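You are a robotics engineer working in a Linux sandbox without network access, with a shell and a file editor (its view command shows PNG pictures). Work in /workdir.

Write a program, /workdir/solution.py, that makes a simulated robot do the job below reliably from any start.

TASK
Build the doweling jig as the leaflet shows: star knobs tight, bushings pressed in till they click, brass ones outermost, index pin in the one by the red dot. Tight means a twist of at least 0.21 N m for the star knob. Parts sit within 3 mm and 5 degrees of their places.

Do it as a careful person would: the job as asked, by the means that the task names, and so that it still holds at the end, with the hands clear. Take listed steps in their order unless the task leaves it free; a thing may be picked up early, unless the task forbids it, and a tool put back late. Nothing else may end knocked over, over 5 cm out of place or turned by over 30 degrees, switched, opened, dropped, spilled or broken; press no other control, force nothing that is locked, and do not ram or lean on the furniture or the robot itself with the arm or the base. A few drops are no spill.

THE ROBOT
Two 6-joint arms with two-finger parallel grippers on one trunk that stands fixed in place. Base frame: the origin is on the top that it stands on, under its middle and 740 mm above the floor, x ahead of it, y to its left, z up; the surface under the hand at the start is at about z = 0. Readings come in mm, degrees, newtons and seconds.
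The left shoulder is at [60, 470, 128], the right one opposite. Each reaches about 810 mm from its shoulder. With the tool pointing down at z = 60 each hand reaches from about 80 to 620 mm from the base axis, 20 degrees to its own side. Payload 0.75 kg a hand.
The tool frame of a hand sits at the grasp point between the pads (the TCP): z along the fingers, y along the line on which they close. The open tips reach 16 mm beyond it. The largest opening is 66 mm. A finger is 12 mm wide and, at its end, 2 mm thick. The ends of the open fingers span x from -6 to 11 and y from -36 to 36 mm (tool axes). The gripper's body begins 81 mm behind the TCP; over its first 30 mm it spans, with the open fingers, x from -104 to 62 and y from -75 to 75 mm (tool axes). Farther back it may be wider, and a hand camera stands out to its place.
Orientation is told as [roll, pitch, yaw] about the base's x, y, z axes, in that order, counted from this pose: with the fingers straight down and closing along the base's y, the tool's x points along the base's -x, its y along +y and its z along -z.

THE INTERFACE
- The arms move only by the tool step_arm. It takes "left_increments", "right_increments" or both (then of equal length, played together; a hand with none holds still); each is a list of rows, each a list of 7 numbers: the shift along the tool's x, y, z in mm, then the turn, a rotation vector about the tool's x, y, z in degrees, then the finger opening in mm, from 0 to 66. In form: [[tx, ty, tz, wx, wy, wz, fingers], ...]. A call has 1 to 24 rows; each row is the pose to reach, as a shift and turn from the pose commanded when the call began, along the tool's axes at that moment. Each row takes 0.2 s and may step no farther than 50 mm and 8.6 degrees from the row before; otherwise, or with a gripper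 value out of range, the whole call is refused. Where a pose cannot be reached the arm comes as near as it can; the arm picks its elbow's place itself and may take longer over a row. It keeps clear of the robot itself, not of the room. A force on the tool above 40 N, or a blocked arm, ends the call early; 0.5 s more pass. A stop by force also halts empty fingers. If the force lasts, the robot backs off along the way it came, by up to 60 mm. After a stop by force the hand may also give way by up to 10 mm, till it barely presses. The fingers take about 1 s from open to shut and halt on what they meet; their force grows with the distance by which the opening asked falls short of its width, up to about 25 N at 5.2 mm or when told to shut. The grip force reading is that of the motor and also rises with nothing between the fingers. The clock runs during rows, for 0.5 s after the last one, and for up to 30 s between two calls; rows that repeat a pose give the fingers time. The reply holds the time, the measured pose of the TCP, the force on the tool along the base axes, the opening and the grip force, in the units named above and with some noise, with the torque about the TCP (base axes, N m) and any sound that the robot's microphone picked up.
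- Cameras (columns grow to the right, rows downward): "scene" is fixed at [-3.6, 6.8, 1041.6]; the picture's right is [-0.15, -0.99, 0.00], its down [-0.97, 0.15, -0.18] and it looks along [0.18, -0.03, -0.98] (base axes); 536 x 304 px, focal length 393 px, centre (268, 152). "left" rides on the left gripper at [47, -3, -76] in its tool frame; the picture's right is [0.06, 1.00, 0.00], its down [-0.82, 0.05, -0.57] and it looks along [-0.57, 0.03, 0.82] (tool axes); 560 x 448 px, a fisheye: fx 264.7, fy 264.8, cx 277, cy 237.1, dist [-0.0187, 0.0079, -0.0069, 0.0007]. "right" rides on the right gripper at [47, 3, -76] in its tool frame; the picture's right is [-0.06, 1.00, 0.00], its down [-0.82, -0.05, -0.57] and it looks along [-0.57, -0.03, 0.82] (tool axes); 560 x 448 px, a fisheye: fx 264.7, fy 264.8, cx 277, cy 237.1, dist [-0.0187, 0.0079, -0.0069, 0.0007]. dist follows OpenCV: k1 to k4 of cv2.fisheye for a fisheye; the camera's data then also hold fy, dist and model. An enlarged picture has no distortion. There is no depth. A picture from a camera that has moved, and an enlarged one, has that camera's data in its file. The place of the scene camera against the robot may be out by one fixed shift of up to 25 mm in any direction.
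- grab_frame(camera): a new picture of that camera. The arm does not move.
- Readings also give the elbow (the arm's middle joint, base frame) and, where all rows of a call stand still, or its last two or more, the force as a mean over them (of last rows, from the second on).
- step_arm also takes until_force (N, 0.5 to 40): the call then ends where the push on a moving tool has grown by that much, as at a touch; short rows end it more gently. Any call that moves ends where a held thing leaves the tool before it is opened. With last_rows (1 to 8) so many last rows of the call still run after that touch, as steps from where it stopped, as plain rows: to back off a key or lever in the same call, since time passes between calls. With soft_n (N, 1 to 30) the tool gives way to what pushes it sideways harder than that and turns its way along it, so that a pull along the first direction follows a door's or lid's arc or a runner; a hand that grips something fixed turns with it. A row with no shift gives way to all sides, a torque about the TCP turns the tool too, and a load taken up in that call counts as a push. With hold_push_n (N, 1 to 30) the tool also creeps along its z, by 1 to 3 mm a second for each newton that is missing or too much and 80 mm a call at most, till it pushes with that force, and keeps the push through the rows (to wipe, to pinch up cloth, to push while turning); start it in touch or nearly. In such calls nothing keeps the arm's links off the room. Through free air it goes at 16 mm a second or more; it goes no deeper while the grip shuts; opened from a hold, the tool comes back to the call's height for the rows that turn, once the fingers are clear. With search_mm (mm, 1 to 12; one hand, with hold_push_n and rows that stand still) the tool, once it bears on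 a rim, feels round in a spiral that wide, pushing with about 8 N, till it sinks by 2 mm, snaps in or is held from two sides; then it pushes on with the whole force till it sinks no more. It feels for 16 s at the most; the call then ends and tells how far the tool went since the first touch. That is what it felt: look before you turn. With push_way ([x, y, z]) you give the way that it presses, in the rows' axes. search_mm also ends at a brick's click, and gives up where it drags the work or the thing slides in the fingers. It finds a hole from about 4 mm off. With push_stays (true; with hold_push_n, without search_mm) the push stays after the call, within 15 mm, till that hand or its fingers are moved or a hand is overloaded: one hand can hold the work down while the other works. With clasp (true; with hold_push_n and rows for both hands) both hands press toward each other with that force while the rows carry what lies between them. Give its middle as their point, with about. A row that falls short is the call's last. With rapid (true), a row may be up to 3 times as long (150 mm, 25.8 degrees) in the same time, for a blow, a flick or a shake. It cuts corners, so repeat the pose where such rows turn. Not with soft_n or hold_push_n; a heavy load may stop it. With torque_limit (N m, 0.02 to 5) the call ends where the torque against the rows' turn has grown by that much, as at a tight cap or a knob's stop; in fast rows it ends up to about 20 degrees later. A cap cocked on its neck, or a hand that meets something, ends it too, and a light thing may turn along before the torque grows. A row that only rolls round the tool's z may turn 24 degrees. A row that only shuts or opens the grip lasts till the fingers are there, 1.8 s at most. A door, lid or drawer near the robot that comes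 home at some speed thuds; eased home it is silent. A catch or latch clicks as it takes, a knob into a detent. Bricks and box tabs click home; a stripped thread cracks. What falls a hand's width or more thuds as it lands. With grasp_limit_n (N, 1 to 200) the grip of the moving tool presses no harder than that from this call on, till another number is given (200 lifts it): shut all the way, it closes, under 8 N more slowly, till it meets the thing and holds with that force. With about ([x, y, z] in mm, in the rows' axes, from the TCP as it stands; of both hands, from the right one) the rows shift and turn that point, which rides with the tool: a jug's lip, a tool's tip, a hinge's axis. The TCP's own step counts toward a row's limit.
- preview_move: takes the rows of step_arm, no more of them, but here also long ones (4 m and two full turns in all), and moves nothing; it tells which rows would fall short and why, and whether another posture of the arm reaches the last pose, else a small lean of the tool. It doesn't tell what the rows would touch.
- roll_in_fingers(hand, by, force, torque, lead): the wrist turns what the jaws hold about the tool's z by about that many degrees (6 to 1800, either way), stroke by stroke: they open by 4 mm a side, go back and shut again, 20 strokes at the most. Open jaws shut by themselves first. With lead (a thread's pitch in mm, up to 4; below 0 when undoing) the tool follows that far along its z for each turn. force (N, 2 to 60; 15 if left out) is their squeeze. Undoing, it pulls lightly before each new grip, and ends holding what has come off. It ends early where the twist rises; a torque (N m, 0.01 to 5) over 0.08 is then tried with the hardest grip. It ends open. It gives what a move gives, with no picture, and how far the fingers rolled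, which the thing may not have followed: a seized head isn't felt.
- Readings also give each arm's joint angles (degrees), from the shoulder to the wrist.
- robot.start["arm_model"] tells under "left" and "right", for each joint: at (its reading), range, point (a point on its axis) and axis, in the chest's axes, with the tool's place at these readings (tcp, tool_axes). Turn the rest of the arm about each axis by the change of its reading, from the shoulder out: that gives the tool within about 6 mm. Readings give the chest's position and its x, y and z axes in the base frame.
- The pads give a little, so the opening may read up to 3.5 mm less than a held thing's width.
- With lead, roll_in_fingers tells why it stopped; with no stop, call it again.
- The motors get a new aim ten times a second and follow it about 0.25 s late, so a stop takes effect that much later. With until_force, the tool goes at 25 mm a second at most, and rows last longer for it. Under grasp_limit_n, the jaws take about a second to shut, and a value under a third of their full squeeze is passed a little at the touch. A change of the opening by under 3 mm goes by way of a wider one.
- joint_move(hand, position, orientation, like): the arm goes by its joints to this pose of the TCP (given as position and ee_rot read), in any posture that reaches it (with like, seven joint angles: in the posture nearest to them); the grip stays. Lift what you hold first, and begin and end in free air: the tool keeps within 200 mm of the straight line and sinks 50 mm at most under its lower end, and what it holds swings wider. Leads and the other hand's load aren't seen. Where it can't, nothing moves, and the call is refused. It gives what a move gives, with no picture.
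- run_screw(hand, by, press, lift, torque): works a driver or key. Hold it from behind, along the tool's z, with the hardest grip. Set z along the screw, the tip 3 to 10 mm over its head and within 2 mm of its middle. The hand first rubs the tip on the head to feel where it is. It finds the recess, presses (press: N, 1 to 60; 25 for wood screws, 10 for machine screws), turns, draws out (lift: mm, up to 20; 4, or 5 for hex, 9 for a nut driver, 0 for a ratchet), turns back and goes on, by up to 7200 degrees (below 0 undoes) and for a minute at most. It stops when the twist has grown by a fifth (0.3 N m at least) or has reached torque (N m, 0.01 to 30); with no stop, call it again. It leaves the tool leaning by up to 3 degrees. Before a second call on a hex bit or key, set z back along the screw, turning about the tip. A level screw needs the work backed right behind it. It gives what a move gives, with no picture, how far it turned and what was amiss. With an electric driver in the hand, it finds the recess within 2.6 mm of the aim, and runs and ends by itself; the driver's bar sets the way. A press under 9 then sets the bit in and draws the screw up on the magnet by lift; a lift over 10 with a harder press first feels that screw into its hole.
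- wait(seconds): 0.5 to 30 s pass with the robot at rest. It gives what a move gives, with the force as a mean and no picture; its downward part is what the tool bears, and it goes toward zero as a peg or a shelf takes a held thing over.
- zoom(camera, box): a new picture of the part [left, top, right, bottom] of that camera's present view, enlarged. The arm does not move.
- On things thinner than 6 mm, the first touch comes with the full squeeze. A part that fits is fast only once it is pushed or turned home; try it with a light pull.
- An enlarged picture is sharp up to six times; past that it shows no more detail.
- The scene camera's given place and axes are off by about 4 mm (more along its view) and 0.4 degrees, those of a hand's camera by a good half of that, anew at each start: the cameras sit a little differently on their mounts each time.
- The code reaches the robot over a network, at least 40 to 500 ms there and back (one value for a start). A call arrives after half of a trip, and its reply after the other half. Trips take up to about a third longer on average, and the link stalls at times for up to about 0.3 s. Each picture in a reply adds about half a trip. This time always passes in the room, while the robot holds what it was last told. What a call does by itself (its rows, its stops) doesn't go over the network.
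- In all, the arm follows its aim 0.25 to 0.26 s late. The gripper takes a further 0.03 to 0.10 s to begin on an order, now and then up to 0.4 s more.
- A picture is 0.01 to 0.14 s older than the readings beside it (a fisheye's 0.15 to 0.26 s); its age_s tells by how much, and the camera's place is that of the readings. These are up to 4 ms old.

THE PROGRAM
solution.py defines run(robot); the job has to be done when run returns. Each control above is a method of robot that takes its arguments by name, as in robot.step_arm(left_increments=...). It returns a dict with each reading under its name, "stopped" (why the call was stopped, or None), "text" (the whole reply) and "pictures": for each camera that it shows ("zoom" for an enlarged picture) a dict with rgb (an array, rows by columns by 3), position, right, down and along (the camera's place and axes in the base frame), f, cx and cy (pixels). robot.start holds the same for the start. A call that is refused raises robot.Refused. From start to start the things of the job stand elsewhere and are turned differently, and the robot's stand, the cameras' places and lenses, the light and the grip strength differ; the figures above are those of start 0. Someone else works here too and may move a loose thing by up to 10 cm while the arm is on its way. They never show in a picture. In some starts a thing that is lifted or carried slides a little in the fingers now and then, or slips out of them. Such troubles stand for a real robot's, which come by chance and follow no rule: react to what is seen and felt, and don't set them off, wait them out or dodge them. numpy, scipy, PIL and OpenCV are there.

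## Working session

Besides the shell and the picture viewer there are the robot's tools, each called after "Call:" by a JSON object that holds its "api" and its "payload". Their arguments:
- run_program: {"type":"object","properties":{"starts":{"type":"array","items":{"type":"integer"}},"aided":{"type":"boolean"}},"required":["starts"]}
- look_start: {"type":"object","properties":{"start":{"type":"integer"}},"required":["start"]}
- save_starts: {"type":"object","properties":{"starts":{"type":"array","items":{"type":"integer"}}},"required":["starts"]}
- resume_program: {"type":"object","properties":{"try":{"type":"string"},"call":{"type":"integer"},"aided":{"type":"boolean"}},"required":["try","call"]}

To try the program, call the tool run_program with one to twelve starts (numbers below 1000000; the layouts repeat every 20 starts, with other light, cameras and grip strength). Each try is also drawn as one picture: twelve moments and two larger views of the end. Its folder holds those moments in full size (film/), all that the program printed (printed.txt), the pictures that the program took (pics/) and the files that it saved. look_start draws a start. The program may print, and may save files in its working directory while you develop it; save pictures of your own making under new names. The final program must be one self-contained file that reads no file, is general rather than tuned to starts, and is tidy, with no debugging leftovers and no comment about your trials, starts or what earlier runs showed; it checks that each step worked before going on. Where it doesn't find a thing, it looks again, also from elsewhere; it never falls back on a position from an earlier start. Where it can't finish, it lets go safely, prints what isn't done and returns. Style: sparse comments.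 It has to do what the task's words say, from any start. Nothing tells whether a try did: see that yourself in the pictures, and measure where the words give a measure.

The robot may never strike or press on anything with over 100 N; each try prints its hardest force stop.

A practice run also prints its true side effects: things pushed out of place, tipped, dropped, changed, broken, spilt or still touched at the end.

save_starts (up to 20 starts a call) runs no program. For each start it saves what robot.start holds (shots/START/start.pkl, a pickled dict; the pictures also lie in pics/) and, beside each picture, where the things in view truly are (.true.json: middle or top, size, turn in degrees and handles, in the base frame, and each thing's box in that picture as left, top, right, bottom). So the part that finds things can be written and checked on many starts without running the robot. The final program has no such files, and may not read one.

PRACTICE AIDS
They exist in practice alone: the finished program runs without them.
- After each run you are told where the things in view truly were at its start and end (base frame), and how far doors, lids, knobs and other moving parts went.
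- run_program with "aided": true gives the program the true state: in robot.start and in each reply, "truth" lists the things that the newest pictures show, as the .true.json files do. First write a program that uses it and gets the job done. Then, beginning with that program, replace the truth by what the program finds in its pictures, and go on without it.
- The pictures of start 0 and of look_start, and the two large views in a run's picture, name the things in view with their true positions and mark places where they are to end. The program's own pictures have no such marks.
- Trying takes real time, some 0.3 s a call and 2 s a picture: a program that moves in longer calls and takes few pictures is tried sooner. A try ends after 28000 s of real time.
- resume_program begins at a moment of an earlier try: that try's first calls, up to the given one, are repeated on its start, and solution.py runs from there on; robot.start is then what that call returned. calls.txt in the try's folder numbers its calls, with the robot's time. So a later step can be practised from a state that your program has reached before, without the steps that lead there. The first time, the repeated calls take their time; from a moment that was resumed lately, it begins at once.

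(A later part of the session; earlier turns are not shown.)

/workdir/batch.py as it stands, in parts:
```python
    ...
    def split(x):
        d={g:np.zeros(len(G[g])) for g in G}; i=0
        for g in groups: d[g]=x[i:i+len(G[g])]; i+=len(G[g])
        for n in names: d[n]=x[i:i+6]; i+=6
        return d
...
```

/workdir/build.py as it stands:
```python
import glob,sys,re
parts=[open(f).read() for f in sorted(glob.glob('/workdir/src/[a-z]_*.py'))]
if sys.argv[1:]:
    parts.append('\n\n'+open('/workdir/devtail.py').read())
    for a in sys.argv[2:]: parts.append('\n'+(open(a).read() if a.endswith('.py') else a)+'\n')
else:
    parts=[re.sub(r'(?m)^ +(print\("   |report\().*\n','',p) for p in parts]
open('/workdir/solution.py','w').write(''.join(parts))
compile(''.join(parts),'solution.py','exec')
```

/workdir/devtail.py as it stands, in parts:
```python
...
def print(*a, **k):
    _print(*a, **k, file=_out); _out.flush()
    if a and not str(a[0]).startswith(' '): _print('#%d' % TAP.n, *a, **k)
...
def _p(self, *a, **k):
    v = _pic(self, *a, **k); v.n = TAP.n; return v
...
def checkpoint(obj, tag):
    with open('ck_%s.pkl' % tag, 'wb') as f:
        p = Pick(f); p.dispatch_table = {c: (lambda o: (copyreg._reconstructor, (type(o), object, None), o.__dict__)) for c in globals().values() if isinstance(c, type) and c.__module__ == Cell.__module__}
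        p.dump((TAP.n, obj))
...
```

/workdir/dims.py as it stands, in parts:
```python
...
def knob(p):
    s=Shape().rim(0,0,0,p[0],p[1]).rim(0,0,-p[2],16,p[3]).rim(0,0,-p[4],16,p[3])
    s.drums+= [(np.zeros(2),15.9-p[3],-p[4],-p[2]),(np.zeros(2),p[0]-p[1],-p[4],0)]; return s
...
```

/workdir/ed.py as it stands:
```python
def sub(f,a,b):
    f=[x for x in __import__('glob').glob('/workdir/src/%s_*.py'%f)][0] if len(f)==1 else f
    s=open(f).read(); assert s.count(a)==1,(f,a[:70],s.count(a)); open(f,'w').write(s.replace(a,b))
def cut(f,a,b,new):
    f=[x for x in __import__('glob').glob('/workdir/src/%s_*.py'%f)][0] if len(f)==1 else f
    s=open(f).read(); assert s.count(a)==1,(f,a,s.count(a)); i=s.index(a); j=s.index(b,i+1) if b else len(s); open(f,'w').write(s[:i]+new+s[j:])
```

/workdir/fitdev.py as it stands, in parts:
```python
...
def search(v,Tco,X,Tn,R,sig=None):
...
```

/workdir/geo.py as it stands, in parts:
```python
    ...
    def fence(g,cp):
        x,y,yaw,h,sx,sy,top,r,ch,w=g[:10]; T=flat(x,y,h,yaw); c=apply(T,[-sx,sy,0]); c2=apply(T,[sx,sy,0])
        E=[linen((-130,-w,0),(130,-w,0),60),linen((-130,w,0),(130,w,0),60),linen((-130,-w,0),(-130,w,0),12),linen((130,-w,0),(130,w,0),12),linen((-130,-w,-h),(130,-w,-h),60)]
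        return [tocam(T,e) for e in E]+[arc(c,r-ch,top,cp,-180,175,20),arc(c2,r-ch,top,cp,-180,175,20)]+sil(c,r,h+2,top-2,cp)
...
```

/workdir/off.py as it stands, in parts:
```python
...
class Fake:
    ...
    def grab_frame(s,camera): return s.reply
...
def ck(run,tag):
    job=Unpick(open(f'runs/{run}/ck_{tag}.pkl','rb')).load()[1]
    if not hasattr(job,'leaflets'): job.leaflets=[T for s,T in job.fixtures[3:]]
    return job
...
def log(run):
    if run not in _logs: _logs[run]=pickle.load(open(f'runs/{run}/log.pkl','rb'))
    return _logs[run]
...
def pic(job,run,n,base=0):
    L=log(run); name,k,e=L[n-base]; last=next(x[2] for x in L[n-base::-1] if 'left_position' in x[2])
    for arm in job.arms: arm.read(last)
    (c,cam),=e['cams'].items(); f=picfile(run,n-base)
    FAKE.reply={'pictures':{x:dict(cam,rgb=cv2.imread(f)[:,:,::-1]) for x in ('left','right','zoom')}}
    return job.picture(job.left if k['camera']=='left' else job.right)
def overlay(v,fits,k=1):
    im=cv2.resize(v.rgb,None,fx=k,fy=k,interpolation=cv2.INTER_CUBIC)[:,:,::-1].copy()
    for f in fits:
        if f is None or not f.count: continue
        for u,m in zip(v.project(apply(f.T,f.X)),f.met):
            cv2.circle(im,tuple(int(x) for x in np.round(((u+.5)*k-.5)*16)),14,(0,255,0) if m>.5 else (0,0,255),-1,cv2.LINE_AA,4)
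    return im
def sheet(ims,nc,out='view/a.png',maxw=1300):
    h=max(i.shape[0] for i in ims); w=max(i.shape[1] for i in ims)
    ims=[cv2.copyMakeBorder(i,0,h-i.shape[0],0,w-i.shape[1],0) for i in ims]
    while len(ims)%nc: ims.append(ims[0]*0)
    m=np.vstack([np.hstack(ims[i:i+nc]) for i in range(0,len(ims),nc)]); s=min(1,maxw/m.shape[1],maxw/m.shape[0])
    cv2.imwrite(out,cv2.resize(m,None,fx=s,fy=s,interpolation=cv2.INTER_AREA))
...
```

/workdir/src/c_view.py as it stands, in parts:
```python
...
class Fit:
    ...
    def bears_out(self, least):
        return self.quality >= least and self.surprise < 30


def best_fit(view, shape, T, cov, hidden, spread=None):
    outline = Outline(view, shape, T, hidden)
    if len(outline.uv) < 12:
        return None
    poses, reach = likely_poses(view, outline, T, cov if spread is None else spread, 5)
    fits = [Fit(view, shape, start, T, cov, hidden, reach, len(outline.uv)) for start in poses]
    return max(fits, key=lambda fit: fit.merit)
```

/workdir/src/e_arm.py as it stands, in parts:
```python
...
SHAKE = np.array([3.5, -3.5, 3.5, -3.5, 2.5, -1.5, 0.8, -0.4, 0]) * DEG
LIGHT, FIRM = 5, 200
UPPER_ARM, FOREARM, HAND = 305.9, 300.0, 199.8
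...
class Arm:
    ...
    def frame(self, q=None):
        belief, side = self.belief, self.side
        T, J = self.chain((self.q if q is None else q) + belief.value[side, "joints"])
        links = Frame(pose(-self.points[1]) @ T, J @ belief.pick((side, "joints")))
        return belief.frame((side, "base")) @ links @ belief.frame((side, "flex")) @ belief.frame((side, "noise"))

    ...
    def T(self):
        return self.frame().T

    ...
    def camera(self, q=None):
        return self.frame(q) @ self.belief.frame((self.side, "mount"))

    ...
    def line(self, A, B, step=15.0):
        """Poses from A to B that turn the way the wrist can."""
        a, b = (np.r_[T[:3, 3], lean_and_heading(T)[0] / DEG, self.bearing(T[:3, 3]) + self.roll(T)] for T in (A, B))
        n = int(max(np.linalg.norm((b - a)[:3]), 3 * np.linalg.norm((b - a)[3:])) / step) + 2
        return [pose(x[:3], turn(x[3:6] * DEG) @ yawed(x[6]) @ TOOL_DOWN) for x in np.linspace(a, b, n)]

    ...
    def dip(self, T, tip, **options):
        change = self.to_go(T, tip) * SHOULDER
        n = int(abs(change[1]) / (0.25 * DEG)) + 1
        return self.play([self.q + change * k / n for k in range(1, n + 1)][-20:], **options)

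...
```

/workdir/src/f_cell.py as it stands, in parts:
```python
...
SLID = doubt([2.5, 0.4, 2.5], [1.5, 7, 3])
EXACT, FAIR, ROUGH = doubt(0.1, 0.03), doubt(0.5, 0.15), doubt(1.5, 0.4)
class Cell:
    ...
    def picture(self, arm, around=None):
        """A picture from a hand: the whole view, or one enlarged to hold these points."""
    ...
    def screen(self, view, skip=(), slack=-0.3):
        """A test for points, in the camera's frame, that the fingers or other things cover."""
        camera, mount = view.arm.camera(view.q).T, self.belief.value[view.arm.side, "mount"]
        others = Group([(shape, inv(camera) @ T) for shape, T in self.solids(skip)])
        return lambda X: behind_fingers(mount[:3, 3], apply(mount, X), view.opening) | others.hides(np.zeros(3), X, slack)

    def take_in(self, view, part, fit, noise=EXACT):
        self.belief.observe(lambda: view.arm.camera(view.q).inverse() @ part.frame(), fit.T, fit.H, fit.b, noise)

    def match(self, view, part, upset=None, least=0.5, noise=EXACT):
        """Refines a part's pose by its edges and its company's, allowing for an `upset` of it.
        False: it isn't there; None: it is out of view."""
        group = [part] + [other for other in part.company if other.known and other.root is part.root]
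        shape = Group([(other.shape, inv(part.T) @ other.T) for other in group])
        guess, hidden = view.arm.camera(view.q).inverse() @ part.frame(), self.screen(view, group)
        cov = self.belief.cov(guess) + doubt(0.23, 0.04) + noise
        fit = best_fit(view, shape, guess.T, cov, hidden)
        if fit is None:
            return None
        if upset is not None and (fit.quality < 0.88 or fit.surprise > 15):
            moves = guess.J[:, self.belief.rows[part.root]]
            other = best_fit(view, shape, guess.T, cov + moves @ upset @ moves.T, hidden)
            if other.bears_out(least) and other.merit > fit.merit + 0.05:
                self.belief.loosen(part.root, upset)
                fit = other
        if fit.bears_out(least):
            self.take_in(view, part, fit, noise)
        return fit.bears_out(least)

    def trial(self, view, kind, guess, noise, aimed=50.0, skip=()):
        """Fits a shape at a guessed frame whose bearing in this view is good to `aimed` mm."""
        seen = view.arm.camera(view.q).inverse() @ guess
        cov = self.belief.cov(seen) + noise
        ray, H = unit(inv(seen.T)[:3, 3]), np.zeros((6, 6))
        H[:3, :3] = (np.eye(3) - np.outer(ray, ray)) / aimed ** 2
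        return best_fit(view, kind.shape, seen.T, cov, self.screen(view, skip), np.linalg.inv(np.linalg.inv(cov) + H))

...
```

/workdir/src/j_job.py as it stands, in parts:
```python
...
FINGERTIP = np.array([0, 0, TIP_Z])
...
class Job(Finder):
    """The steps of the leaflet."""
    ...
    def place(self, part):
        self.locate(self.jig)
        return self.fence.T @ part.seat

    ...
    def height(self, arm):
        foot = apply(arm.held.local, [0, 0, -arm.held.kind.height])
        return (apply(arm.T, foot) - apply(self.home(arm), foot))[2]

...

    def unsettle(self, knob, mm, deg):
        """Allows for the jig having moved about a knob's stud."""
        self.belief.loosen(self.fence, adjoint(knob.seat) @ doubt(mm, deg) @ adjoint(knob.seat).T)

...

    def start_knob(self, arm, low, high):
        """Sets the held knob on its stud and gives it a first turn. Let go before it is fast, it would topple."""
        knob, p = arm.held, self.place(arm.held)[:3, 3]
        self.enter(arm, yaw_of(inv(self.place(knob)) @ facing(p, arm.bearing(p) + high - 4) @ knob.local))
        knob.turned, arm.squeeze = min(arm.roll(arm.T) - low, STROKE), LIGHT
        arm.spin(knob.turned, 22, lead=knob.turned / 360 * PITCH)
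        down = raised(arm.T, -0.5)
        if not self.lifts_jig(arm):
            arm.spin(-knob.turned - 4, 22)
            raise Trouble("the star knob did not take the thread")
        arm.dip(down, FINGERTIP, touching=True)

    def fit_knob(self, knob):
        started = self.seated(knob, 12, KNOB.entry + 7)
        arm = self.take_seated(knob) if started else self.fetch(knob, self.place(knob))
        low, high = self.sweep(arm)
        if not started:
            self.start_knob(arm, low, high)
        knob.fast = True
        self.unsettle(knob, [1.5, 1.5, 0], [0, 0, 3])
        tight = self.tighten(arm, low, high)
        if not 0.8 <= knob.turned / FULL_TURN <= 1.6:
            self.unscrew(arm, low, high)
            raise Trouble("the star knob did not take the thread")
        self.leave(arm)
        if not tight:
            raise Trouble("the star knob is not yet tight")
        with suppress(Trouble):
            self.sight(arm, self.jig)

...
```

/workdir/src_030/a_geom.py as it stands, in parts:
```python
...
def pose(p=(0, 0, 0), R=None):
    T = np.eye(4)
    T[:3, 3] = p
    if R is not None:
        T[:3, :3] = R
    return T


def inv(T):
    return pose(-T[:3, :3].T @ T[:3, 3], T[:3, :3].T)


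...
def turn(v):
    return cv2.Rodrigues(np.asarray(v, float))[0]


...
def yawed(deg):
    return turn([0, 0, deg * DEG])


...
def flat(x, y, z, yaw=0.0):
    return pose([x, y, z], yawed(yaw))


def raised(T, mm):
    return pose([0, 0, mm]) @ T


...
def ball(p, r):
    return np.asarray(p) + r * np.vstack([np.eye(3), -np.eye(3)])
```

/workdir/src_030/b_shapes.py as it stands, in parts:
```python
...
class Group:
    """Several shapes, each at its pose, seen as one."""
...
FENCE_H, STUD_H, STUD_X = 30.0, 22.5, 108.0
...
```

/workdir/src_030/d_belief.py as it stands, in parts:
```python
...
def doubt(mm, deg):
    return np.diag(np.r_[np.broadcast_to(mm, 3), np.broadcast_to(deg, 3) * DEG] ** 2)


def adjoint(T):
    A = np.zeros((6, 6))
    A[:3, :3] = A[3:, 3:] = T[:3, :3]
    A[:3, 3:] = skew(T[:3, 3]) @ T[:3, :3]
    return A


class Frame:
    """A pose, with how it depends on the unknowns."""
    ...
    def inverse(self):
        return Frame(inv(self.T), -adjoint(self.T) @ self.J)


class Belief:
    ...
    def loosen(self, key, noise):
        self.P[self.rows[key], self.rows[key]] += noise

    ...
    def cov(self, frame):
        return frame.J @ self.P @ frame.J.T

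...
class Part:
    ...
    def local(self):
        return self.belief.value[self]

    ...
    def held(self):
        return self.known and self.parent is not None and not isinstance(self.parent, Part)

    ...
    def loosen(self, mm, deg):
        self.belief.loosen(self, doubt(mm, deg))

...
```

```bash
cd /workdir; cat > t2.py <<'EOF'
import glob,re,sys
for d in sorted(glob.glob('runs/%s_*'%sys.argv[1])):
    print(d); line=''
    for l in open(d+'/detail.txt',errors='ignore'):
        m=re.search(r'TRUE (.*?) \(\[(.*?)\], (\S+), (\S+)\).*hand z (\S+) w (\S+)',l)
        if m:
            tag=m[1]
            if tag.startswith('entered'): line+='\n  E'+''.join(re.findall(r' [\d.]+',tag))+' y%.0f |'%float(m[3])
            elif tag.startswith('pulled'): line+=' P%s y%.0f t%s |'%(tag[7],float(m[3]),m[4])
            elif tag.startswith('tightened'): line+=' | T y%.0f'%float(m[3])
            else: line+=' %.0f/%s'%(float(m[3]),m[4])
        m=re.search(r'pull (\S+) height (\S+)',l)
        if m: line+=' (up %s h %s)'%(m[1],m[2])
        m=re.search(r'tight after (\d+)',l)
        if m: line+=' n'+m[1]
    print(line[1:])
EOF
python t2.py 032; grep -a -B1 "pull " runs/032_*/detail.txt | grep match | cut -c10-120
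```

```text
runs/032_start163
  E 0.4 0.4 y20 | 20/0 (up 7.3 h 4.1) PT y20 t2 | 20/0 19/0 19/0 20/0 20/0 19/0 19/0 n1716 | T y19
  E 0.7 0.6 y19 | 19/0 (up 6.2 h 3.2) PT y19 t2 | 19/0 19/0 19/0 19/0 19/0 19/0 19/0 n1724 | T y19
runs/032_start167
  E 3.1 3.4 y30 | 30/0 (up 6.9 h 3.3) PT y30 t2 | 29/3 29/2 29/1 29/1 29/0 29/1 29/1 29/0 28/1 29/0 n1716 | T y29
  E 3.6 4.0 y29 | 29/0 (up 5.7 h 4.0) PT y28 t1 | 28/0 28/0 27/1 28/2 28/2 28/2 28/1 28/1 28/1 28/0 28/1 29/0 29/0 29/0 n1716 | T y28
runs/032_start180
  E 0.3 0.5 y20 | 20/0 (up 9.2 h 5.2) PT y19 t2 | 19/0 18/0 18/0 18/0 18/0 18/0 18/0 n1717 | T y18
  E 1.2 1.4 y18 | 17/0 (up 6.5 h -1.9) PT y17 t1 | 17/0 17/0 17/2 15/6 15/0 17/2 17/0 n1728 | T y17
runs/032_start183
  E 0.2 0.6 y18 | 18/0 (up 5.6 h 4.5) PT y18 t2 | 18/0 17/0 17/0 17/0 17/0 17/0 18/0 n1720 | T y17
  E 2.2 2.0 y18 | 17/0 (up 6.3 h 6.5) PT y17 t2 | 17/0 17/0 17/0 17/0 17/0 17/0 17/0 n1719 | T y17
runs/032_start185
  E 0.2 0.4 y-31 | -31/0 (up 5.3 h 5.0) PT y-31 t1 | -32/1 -31/0 -31/0 -31/0 -31/0 -31/0 -31/0 -31/0 -31/0 -31/0 -31/0 -31/0 -31/0 -31/0 -31/0 n1720 | T y-32
  E 1.2 1.2 y-31 | -31/0 (up 5.1 h 0.8) PT y-32 t1 | -31/0 -31/0 -31/0 -32/0 -31/0 -31/0 -31/0 -31/0 -31/0 -31/0 n1715 | T y-31
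runs/032_start186
  E 1.7 1.2 y20 | 20/0 (up 6.3 h 7.3) PT y20 t2 | 20/0 20/1 20/0 20/1 20/0 20/1 20/0 n1711 | T y20
  E 0.7 1.2 y20 | 19/0 (up 7.4 h 4.2) PT y19 t2 | 19/1 19/1 19/1 19/1 19/1 19/1 20/0 20/0 20/0 20/0 n1716 | T y20
runs/032_start187
  E 0.3 0.7 y30 | 30/0 (up 8.1 h 5.4) PT y31 t2 | 31/0 31/0 31/0 30/0 30/0 30/0 30/0 n1717 | T y30
  E 0.5 1.2 y30 | 30/0 (up 5.5 h 3.1) PT y30 t1 | 30/0 30/0 30/0 29/0 30/0 30/0 30/0 30/0 29/0 30/0 29/0 30/0 30/0 30/0 n1723 | T y30
runs/032_start188
  E 0.5 0.3 y21 | 21/0 (up 5.5 h 5.6) PT y21 t1 | 21/0 21/1 20/0 20/0 21/1 21/0 20/0 n1718 | T y20
  E 1.0 1.5 y20 | 20/0 (up 8.8 h 5.6) PT y20 t2 | 20/0 20/1 20/2 20/1 20/2 20/1 20/2 20/1 20/0 20/0 n1721 | T y20
start163/detail.txt-  #184 match plate ok  q0.96 n261 s6 b20 [-0.4  0.9  4.7]
start163/detail.txt-  #250 match plate ok  q0.94 n254 s3 b20 [0.7 1.  4.2]
start167/detail.txt-  #212 match plate ok  q0.95 n79 s7 b15 [2.3 0.8 3.8]
start167/detail.txt-  #292 match plate ok  q0.98 n284 s7 b41 [1.4 2.3 3. ]
start180/detail.txt-  #166 match plate ok  q0.93 n274 s7 b22 [0.9 0.2 5. ]
start180/detail.txt-  #233 match plate ok  q0.98 n163 s3 b37 [-0.1  0.9  1.6]
start183/detail.txt-  #152 match plate ok  q0.93 n277 s3 b19 [0.1 0.  2.8]
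start183/detail.txt-  #223 match plate ok  q0.88 n264 s2 b16 [1.  1.7 0.9]
start185/detail.txt-  #147 match plate ok  q0.83 n201 s7 b52 [-1.8 -1.5  2.9]
start185/detail.txt-  #253 match plate ok  q0.91 n127 s4 b51 [ 0.5 -0.7  2.5]
start186/detail.txt-  #187 match plate ok  q0.90 n280 s1 b25 [ 0.2 -0.1  1.3]
start186/detail.txt-  #269 match plate ok  q0.92 n296 s7 b44 [1.1 1.9 3.7]
start187/detail.txt-  #162 match plate ok  q0.86 n246 s5 b21 [-0.8  1.2  5.1]
start187/detail.txt-  #227 match plate ok  q0.94 n251 s3 b34 [0.3 0.5 2.6]
start188/detail.txt-  #157 match plate ok  q0.94 n278 s8 b22 [0.8 2.8 3.5]
start188/detail.txt-  #223 match plate ok  q0.97 n294 s12 b44 [0.4 2.6 4.4]
```

```bash
cd /workdir; cat > t1.py <<'EOF'
from off import *
R=sys.argv[1]
for d in sorted(glob.glob(f'runs/{R}_*')):
    run=d.split('/')[1]; L=log(run)
    for f in sorted(glob.glob(d+'/ck_*_p.pkl')):
        tag=f.split('ck_')[1][:-4]; n=int(tag[:-2])
        k=next(i for i in range(n+1,n+9) if L[i][0]=='grab_frame')
        out=[]
        for j in (k,k+1):
            job=ck(run,tag); arm=next(a for a in job.arms if a.held); knob=arm.held
            low=arm.T; seat=job.place(knob); h0=job.height(arm)
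            v=pic(job,run,j)
            job.unsettle(knob,[1.5,1.5,4],[2.5,1,4])
            ok=job.match(v,job.jig)
            out.append('%s seat %s'%(ok,(job.place(knob)-seat)[:3,3].round(1)))
        g=knob.local.copy(); 
        job.match(v,knob,SLID,0.7)
        print(run[-3:],n,'h0 %.1f up %.1f'%(h0,arm.T[2,3]-low[2,3]),*out,'slid',(knob.local-g)[:3,3].round(1),'h %.1f'%job.height(arm))
EOF
python t1.py 032
```

```text
163 180 h0 4.0 up 7.4 True seat [-0.9  0.8  7.2] True seat [ 0.3 -1.   0. ] slid [-0.  0.  0.] h 11.3
163 247 h0 2.7 up 6.2 True seat [0.8 1.4 5.7] True seat [0.8 1.5 6.4] slid [-0.2  0.3 -1.1] h 3.6
167 208 h0 2.7 up 6.9 True seat [ 2.3 -0.4  6.4] True seat [ 2.  -0.   6.4] slid [ 1.1  0.1 -1.6] h 4.8
167 290 h0 3.0 up 5.7 True seat [1.3 2.8 4.8] True seat [1.4 2.8 5. ] slid [ 1.3  0.5 -1.3] h 4.9
180 162 h0 3.8 up 9.2 True seat [ 0.7 -0.9  7.9] True seat [ 0.9 -0.8  8.2] slid [-0.2 -0.2 -0.4] h 5.3
180 230 h0 -4.9 up 6.5 True seat [-0.1  2.1  3.5] True seat [0.3 1.9 3.4] slid [-0.8 -0.2 -5.2] h 3.4
183 149 h0 3.9 up 5.6 True seat [-0.3 -0.1  5. ] True seat [-0.1 -0.2  5.1] slid [-0.  -0.1 -0.5] h 4.9
183 220 h0 2.1 up 6.3 True seat [1.2 1.2 2. ] True seat [1.6 1.2 2. ] slid [-0.4  0.7 -2.3] h 8.6
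185 144 h0 4.4 up 5.3 True seat [-2.3 -2.3  4.7] True seat [-2.7 -2.4  5. ] slid [0.  0.1 0.1] h 4.6
185 250 h0 0.7 up 5.1 True seat [ 0.9 -0.9  5. ] True seat [ 1.  -0.9  5.1] slid [ 0.3  0.  -3.1] h 3.8
186 184 h0 3.3 up 6.3 True seat [ 0.3 -0.8  2.4] True seat [-0.6  0.2  6.6] slid [-0.2  0.  -0.1] h 3.1
186 266 h0 3.0 up 7.4 True seat [1.3 2.6 6.3] True seat [1.2 2.7 6.2] slid [ 0.   0.4 -0.8] h 5.0
187 158 h0 3.7 up 8.1 True seat [-1.2  1.3  6.4] True seat [-1.1  1.3  6.8] slid [-0.  -0.   0.1] h 5.0
187 224 h0 2.6 up 5.5 True seat [0.4 1.1 5. ] True seat [0.6 1.  5.1] slid [ 0.7  0.4 -2.4] h 5.5
188 154 h0 3.4 up 5.5 True seat [0.3 3.9 3.3] True seat [0.5 3.8 3.4] slid [-0.1 -0.  -0. ] h 5.5
188 220 h0 4.7 up 8.7 True seat [0.4 3.7 7.8] True seat [0.5 3.6 8. ] slid [ 0.7  0.6 -0.1] h 5.6
```

```bash
cd /workdir; cat > t1.py <<'EOF'
from off import *
R=sys.argv[1]
def fitat(job,v,part,move,noise_at):
    group = [part] + [other for other in part.company if other.known and other.root is part.root]
    shape = Group([(other.shape, inv(part.T) @ other.T) for other in group])
    guess, hidden = v.arm.camera(v.q).inverse() @ Frame(move) @ part.frame(), job.screen(v, group)
    return best_fit(v, shape, guess.T, job.belief.cov(guess)+doubt(.23,.04)+noise_at, hidden)
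ims=[]
for d in sorted(glob.glob(f'runs/{R}_*')):
    run=d.split('/')[1]; L=log(run)
    for f in sorted(glob.glob(d+'/ck_*_p.pkl')):
        tag=f.split('ck_')[1][:-4]; n=int(tag[:-2])
        k=next(i for i in range(n+1,n+9) if L[i][0]=='grab_frame')
        out=[]
        for j in (k,k+1):
            job=ck(run,tag); arm=next(a for a in job.arms if a.held); knob=arm.held
            other=next(x for x in job.knobs if x is not knob)
            low=arm.T; seat=job.place(knob); h0=job.height(arm)
            v=pic(job,run,j)
            job.unsettle(knob,[1.5,1.5,0],[0,0,2])
            A=adjoint(inv(job.plate.local)@knob.seat)
            f0=fitat(job,v,job.plate,np.eye(4),0)
            up=arm.T[2,3]-low[2,3]
            F=job.fence.T@flat(-np.sign(knob.seat[0,3])*130,0,-30)
            lift=F@pose(R=turn([0,-np.sign(knob.seat[0,3])*(up-1)/238,0]))@inv(F)
            f1=fitat(job,v,job.plate,lift,A@doubt([1,1,1.2],[2,.4,1])@A.T)
            job.unsettle(knob,0,[2.5,0,0]); job.unsettle(other,0.3,[0,1.3,0])
            ok=job.match(v,job.jig)
            out.append('| stay %.2f rose %.2f %s dz %.1f'%(f0.merit,f1.merit,ok,(job.place(knob)-seat)[2,3]))
            if (run[-3:],n) in (('163',180),('186',184),('183',220)): ims+=[overlay(v,[f0]),overlay(v,[f1])]
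        print(run[-3:],n,'h0 %.1f up %.1f'%(h0,arm.T[2,3]-low[2,3]),*out)
if ims: sheet(ims,4,maxw=1600)
EOF
python t1.py 032
```

```text
163 180 h0 4.0 up 7.3 | stay 0.84 rose 0.98 True dz 7.5 | stay 0.75 rose 0.98 True dz 7.5
163 247 h0 2.7 up 6.2 | stay 0.77 rose 0.90 True dz 1.5 | stay 0.78 rose 0.92 True dz -0.2
167 208 h0 2.7 up 6.8 | stay 0.57 rose 0.90 True dz 6.6 | stay 0.63 rose 0.85 True dz 6.6
167 290 h0 3.0 up 5.7 | stay 0.75 rose 0.97 True dz 0.2 | stay 0.83 rose 0.89 True dz 0.0
180 162 h0 3.8 up 9.2 | stay 0.84 rose 0.94 True dz 8.1 | stay 0.77 rose 0.95 True dz 8.5
180 230 h0 -4.9 up 6.6 | stay 0.80 rose 0.97 True dz 3.5 | stay 0.68 rose 0.94 True dz 3.2
183 149 h0 3.9 up 5.6 | stay 0.81 rose 0.93 True dz 5.2 | stay 0.89 rose 0.92 True dz 5.4
183 220 h0 2.1 up 6.2 | stay 0.74 rose 0.77 True dz 1.7 | stay 0.67 rose 0.85 True dz 2.3
185 144 h0 4.4 up 5.4 | stay 0.65 rose 0.82 True dz 4.8 | stay 0.58 rose 0.84 True dz 5.0
185 250 h0 0.7 up 5.1 | stay 0.70 rose 0.90 True dz 5.1 | stay 0.71 rose 0.95 True dz 5.2
186 184 h0 3.3 up 6.2 | stay 0.77 rose 0.97 True dz 6.6 | stay 0.87 rose 0.95 True dz 6.6
186 266 h0 3.0 up 7.4 | stay 0.71 rose 0.92 True dz 6.3 | stay 0.71 rose 0.95 True dz 6.1
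187 158 h0 3.7 up 8.0 | stay 0.66 rose 0.88 True dz 7.0 | stay 0.72 rose 0.89 True dz 7.2
187 224 h0 2.6 up 5.6 | stay 0.79 rose 0.94 True dz 4.9 | stay 0.72 rose 0.94 True dz 4.6
188 154 h0 3.4 up 5.4 | stay 0.89 rose 0.90 True dz 3.7 | stay 0.87 rose 0.94 True dz 3.5
188 220 h0 4.7 up 8.7 | stay 0.62 rose 0.95 True dz 7.6 | stay 0.64 rose 0.98 True dz 7.5
```

View /workdir/view/a.png

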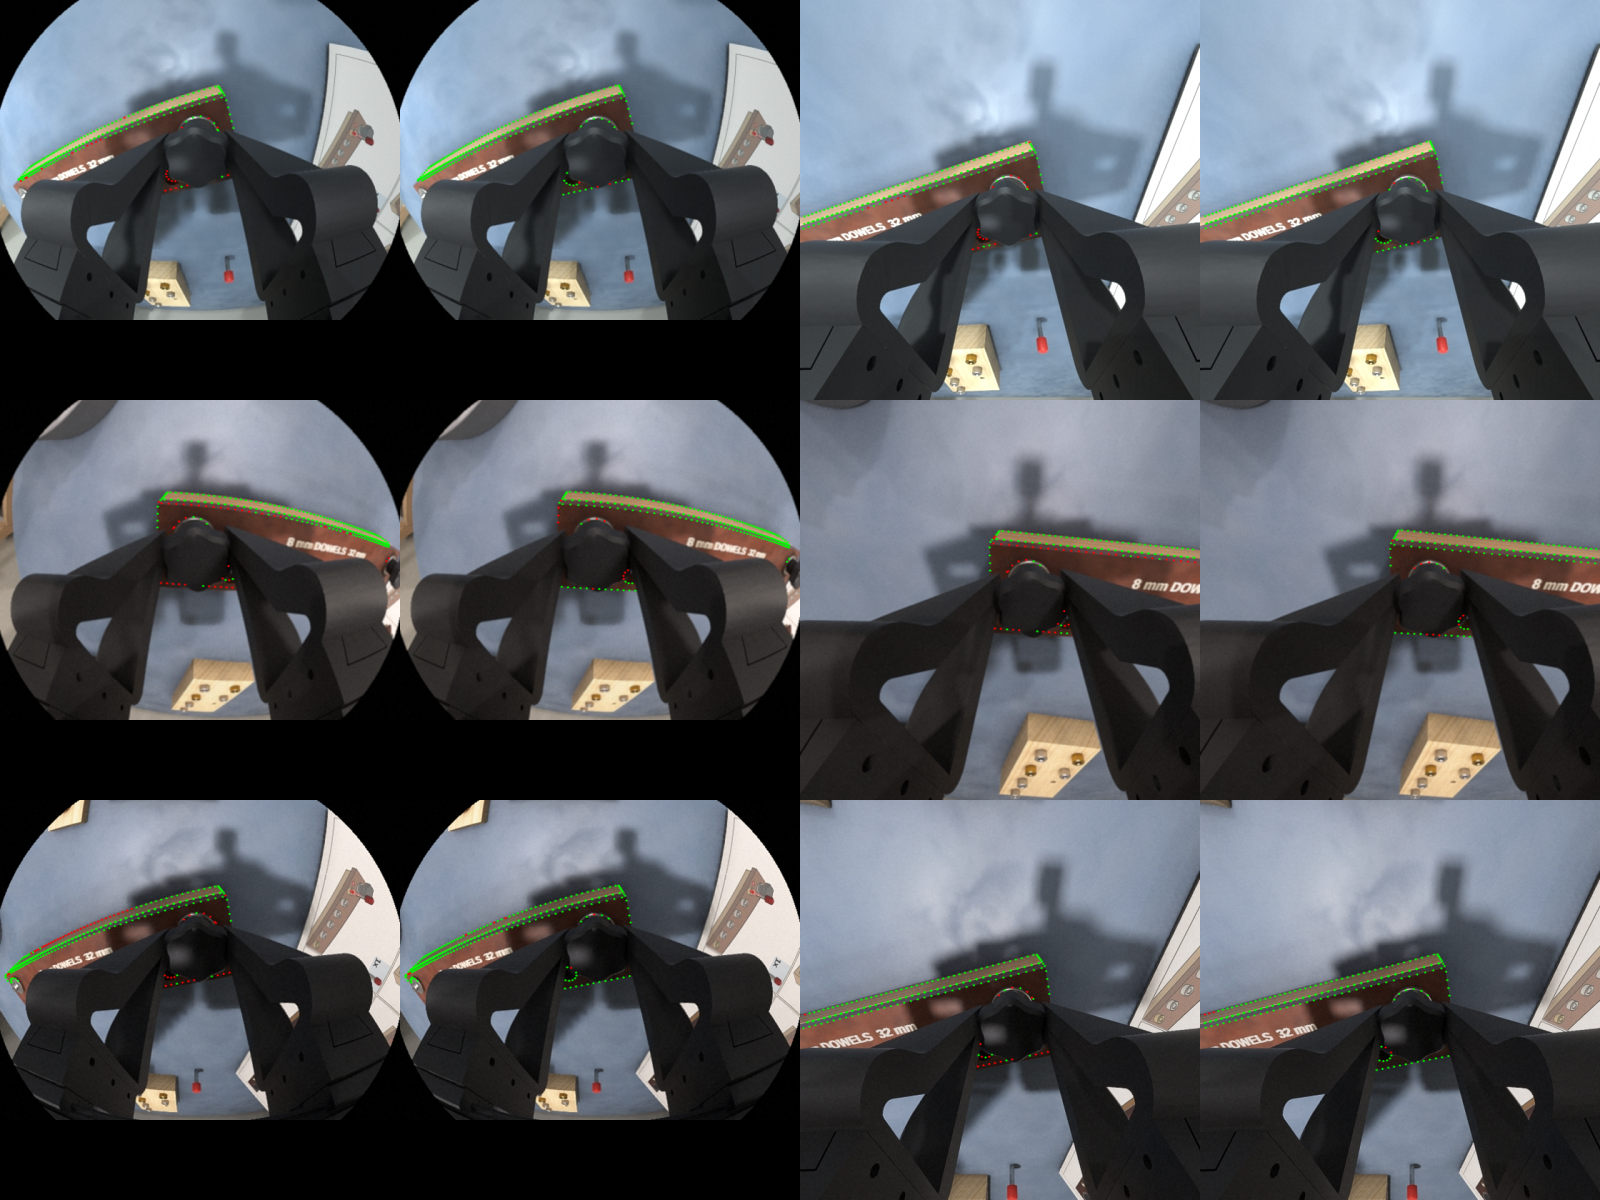

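```bash
cd /workdir; cat > e12.py <<'EOF'
from ed import *
sub('e','LIGHT, FIRM = 5, 200','LIGHT, FIRM = 6, 200')
cut('f','''    def match(self, view, part, upset=None''','''    def trial(self''','''    def fit_whole(self, view, part, noise, move=np.eye(4)):
        """Fits a part and its company, as they would lie after a move."""
        group = [part] + [other for other in part.company if other.known and other.root is part.root]
        shape = Group([(other.shape, inv(part.T) @ other.T) for other in group])
        seen = view.arm.camera(view.q).inverse() @ move @ part.frame()
        return best_fit(view, shape, seen.T, self.belief.cov(seen) + doubt(0.23, 0.04) + noise, self.screen(view, group))

    def match(self, view, part, upset=None, least=0.5, noise=EXACT):
        """Refines a part's pose, allowing for an `upset` of it. False: it isn't there; None: it is out of view."""
        fit = self.fit_whole(view, part, noise)
        if fit is None:
            return None
        if upset is not None and (fit.quality < 0.88 or fit.surprise > 15):
            moves = part.frame().J[:, self.belief.rows[part.root]]
            other = self.fit_whole(view, part, noise + moves @ upset @ moves.T)
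            if other.bears_out(least) and other.merit > fit.merit + 0.05:
                self.belief.loosen(part.root, upset)
                fit = other
        if fit.bears_out(least):
            self.take_in(view, part, fit, noise)
        return fit.bears_out(least)

''')
cut('j','''    def unsettle(self, knob, mm, deg):''','''    def start_knob(self''','''    def unsettle(self, knob):
        """Allows for the jig having swung about a knob's stud."""
        stud = adjoint(knob.seat)
        self.belief.loosen(self.fence, stud @ doubt([1.5, 1.5, 0], [0, 0, 2]) @ stud.T)

    def lifts_jig(self, arm):
        """A light pull. This end of the jig rises with a knob that has taken the thread."""
        knob, low, x = arm.held, arm.T, arm.held.seat[0, 3]
        for mm in (8, 11, 14):
            if arm.T[2, 3] < low[2, 3] + 6:
                arm.dip(raised(low, mm), FINGERTIP, touching=True)
        hinge, stud = self.fence.T @ pose([-1.2 * x, 0, -FENCE_H]), adjoint(inv(self.plate.local) @ pose(knob.seat[:3, 3]))
        lift = hinge @ pose(R=turn([0, (1 + low[2, 3] - arm.T[2, 3]) / (2.2 * x), 0])) @ inv(hinge)
        sway, lead = stud @ doubt([1, 1, 1.2], [2, 0.4, 1]) @ stud.T, 0
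        for view in (self.picture(arm), self.picture(arm, ball(knob.T[:3, 3], 55))):
            rose, stayed = self.fit_whole(view, self.plate, sway, lift), self.fit_whole(view, self.plate, EXACT)
            lead += rose.merit - stayed.merit if rose and stayed else 0
            print("   pull %.1f rose %.2f stayed %.2f" % (arm.T[2, 3] - low[2, 3], rose.merit, stayed.merit))
        return lead > -0.04

''')
sub('j','''        down = raised(arm.T, -0.5)
''','''        self.unsettle(knob)
        down = raised(arm.T, -0.5)
''')
sub('j','''        self.unsettle(knob, [1.5, 1.5, 0], [0, 0, 3])
''','''        self.unsettle(knob)
''')
EOF
python e12.py; cat > x_miss.py <<'EOF'
def truth_line(tag, arm):
    r = TAP.grab_frame(camera='scene')
    p = next((t for t in r.get('truth', []) if 'plate' in t['name'] and 'rest' not in t['name']), None)
    ks = [t for t in r.get('truth', []) if 'knob' in t['name'] and np.linalg.norm(np.subtract(t['centre'][:2], arm.T[:2, 3])) < 40]
    print('   TRUE', tag, p and (p['centre'], p['yaw'], p['tilt']), [(k['centre'], k['yaw'], k['tilt']) for k in ks], 'hand z %.1f w %.1f' % (arm.T[2, 3], arm.opening))
_home, _start, _lifts = Job.home, Job.start_knob, Job.lifts_jig
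OFF = {}
def home(self, arm, mm=0.0):
    return pose(OFF.get('now', np.zeros(3))) @ _home(self, arm, mm)
def start(self, arm, low, high):
    k = OFF[arm.held] = OFF.get(arm.held, 0) + 1
    a = np.random.default_rng(TAP.n).uniform(0, 360)
    OFF['now'] = yawed(a)[0] * {1: 4.5 if arm.held is self.knobs[0] else 3.2}.get(k, 0)
    print('   INJECT offset', OFF['now'])
    try: _start(self, arm, low, high)
    finally: OFF['now'] = np.zeros(3)
def lifts(self, arm):
    checkpoint(self, '%d_p' % TAP.n)
    r = _lifts(self, arm); truth_line('pulled %s' % r, arm); return r
Job.home, Job.start_knob, Job.lifts_jig = home, start, lifts
EOF
python build.py dev UNTIL=7 x_miss.py; python lint.py
```

```text
unused global os
unused global sys
unused def dispatch_table
unused def persistent_id
unused def __getattr__
unused def __matmul__
unused def persistent_load
no attr self fixtures 2205
no attr view fits 2152
2246 lines, longest 254
```

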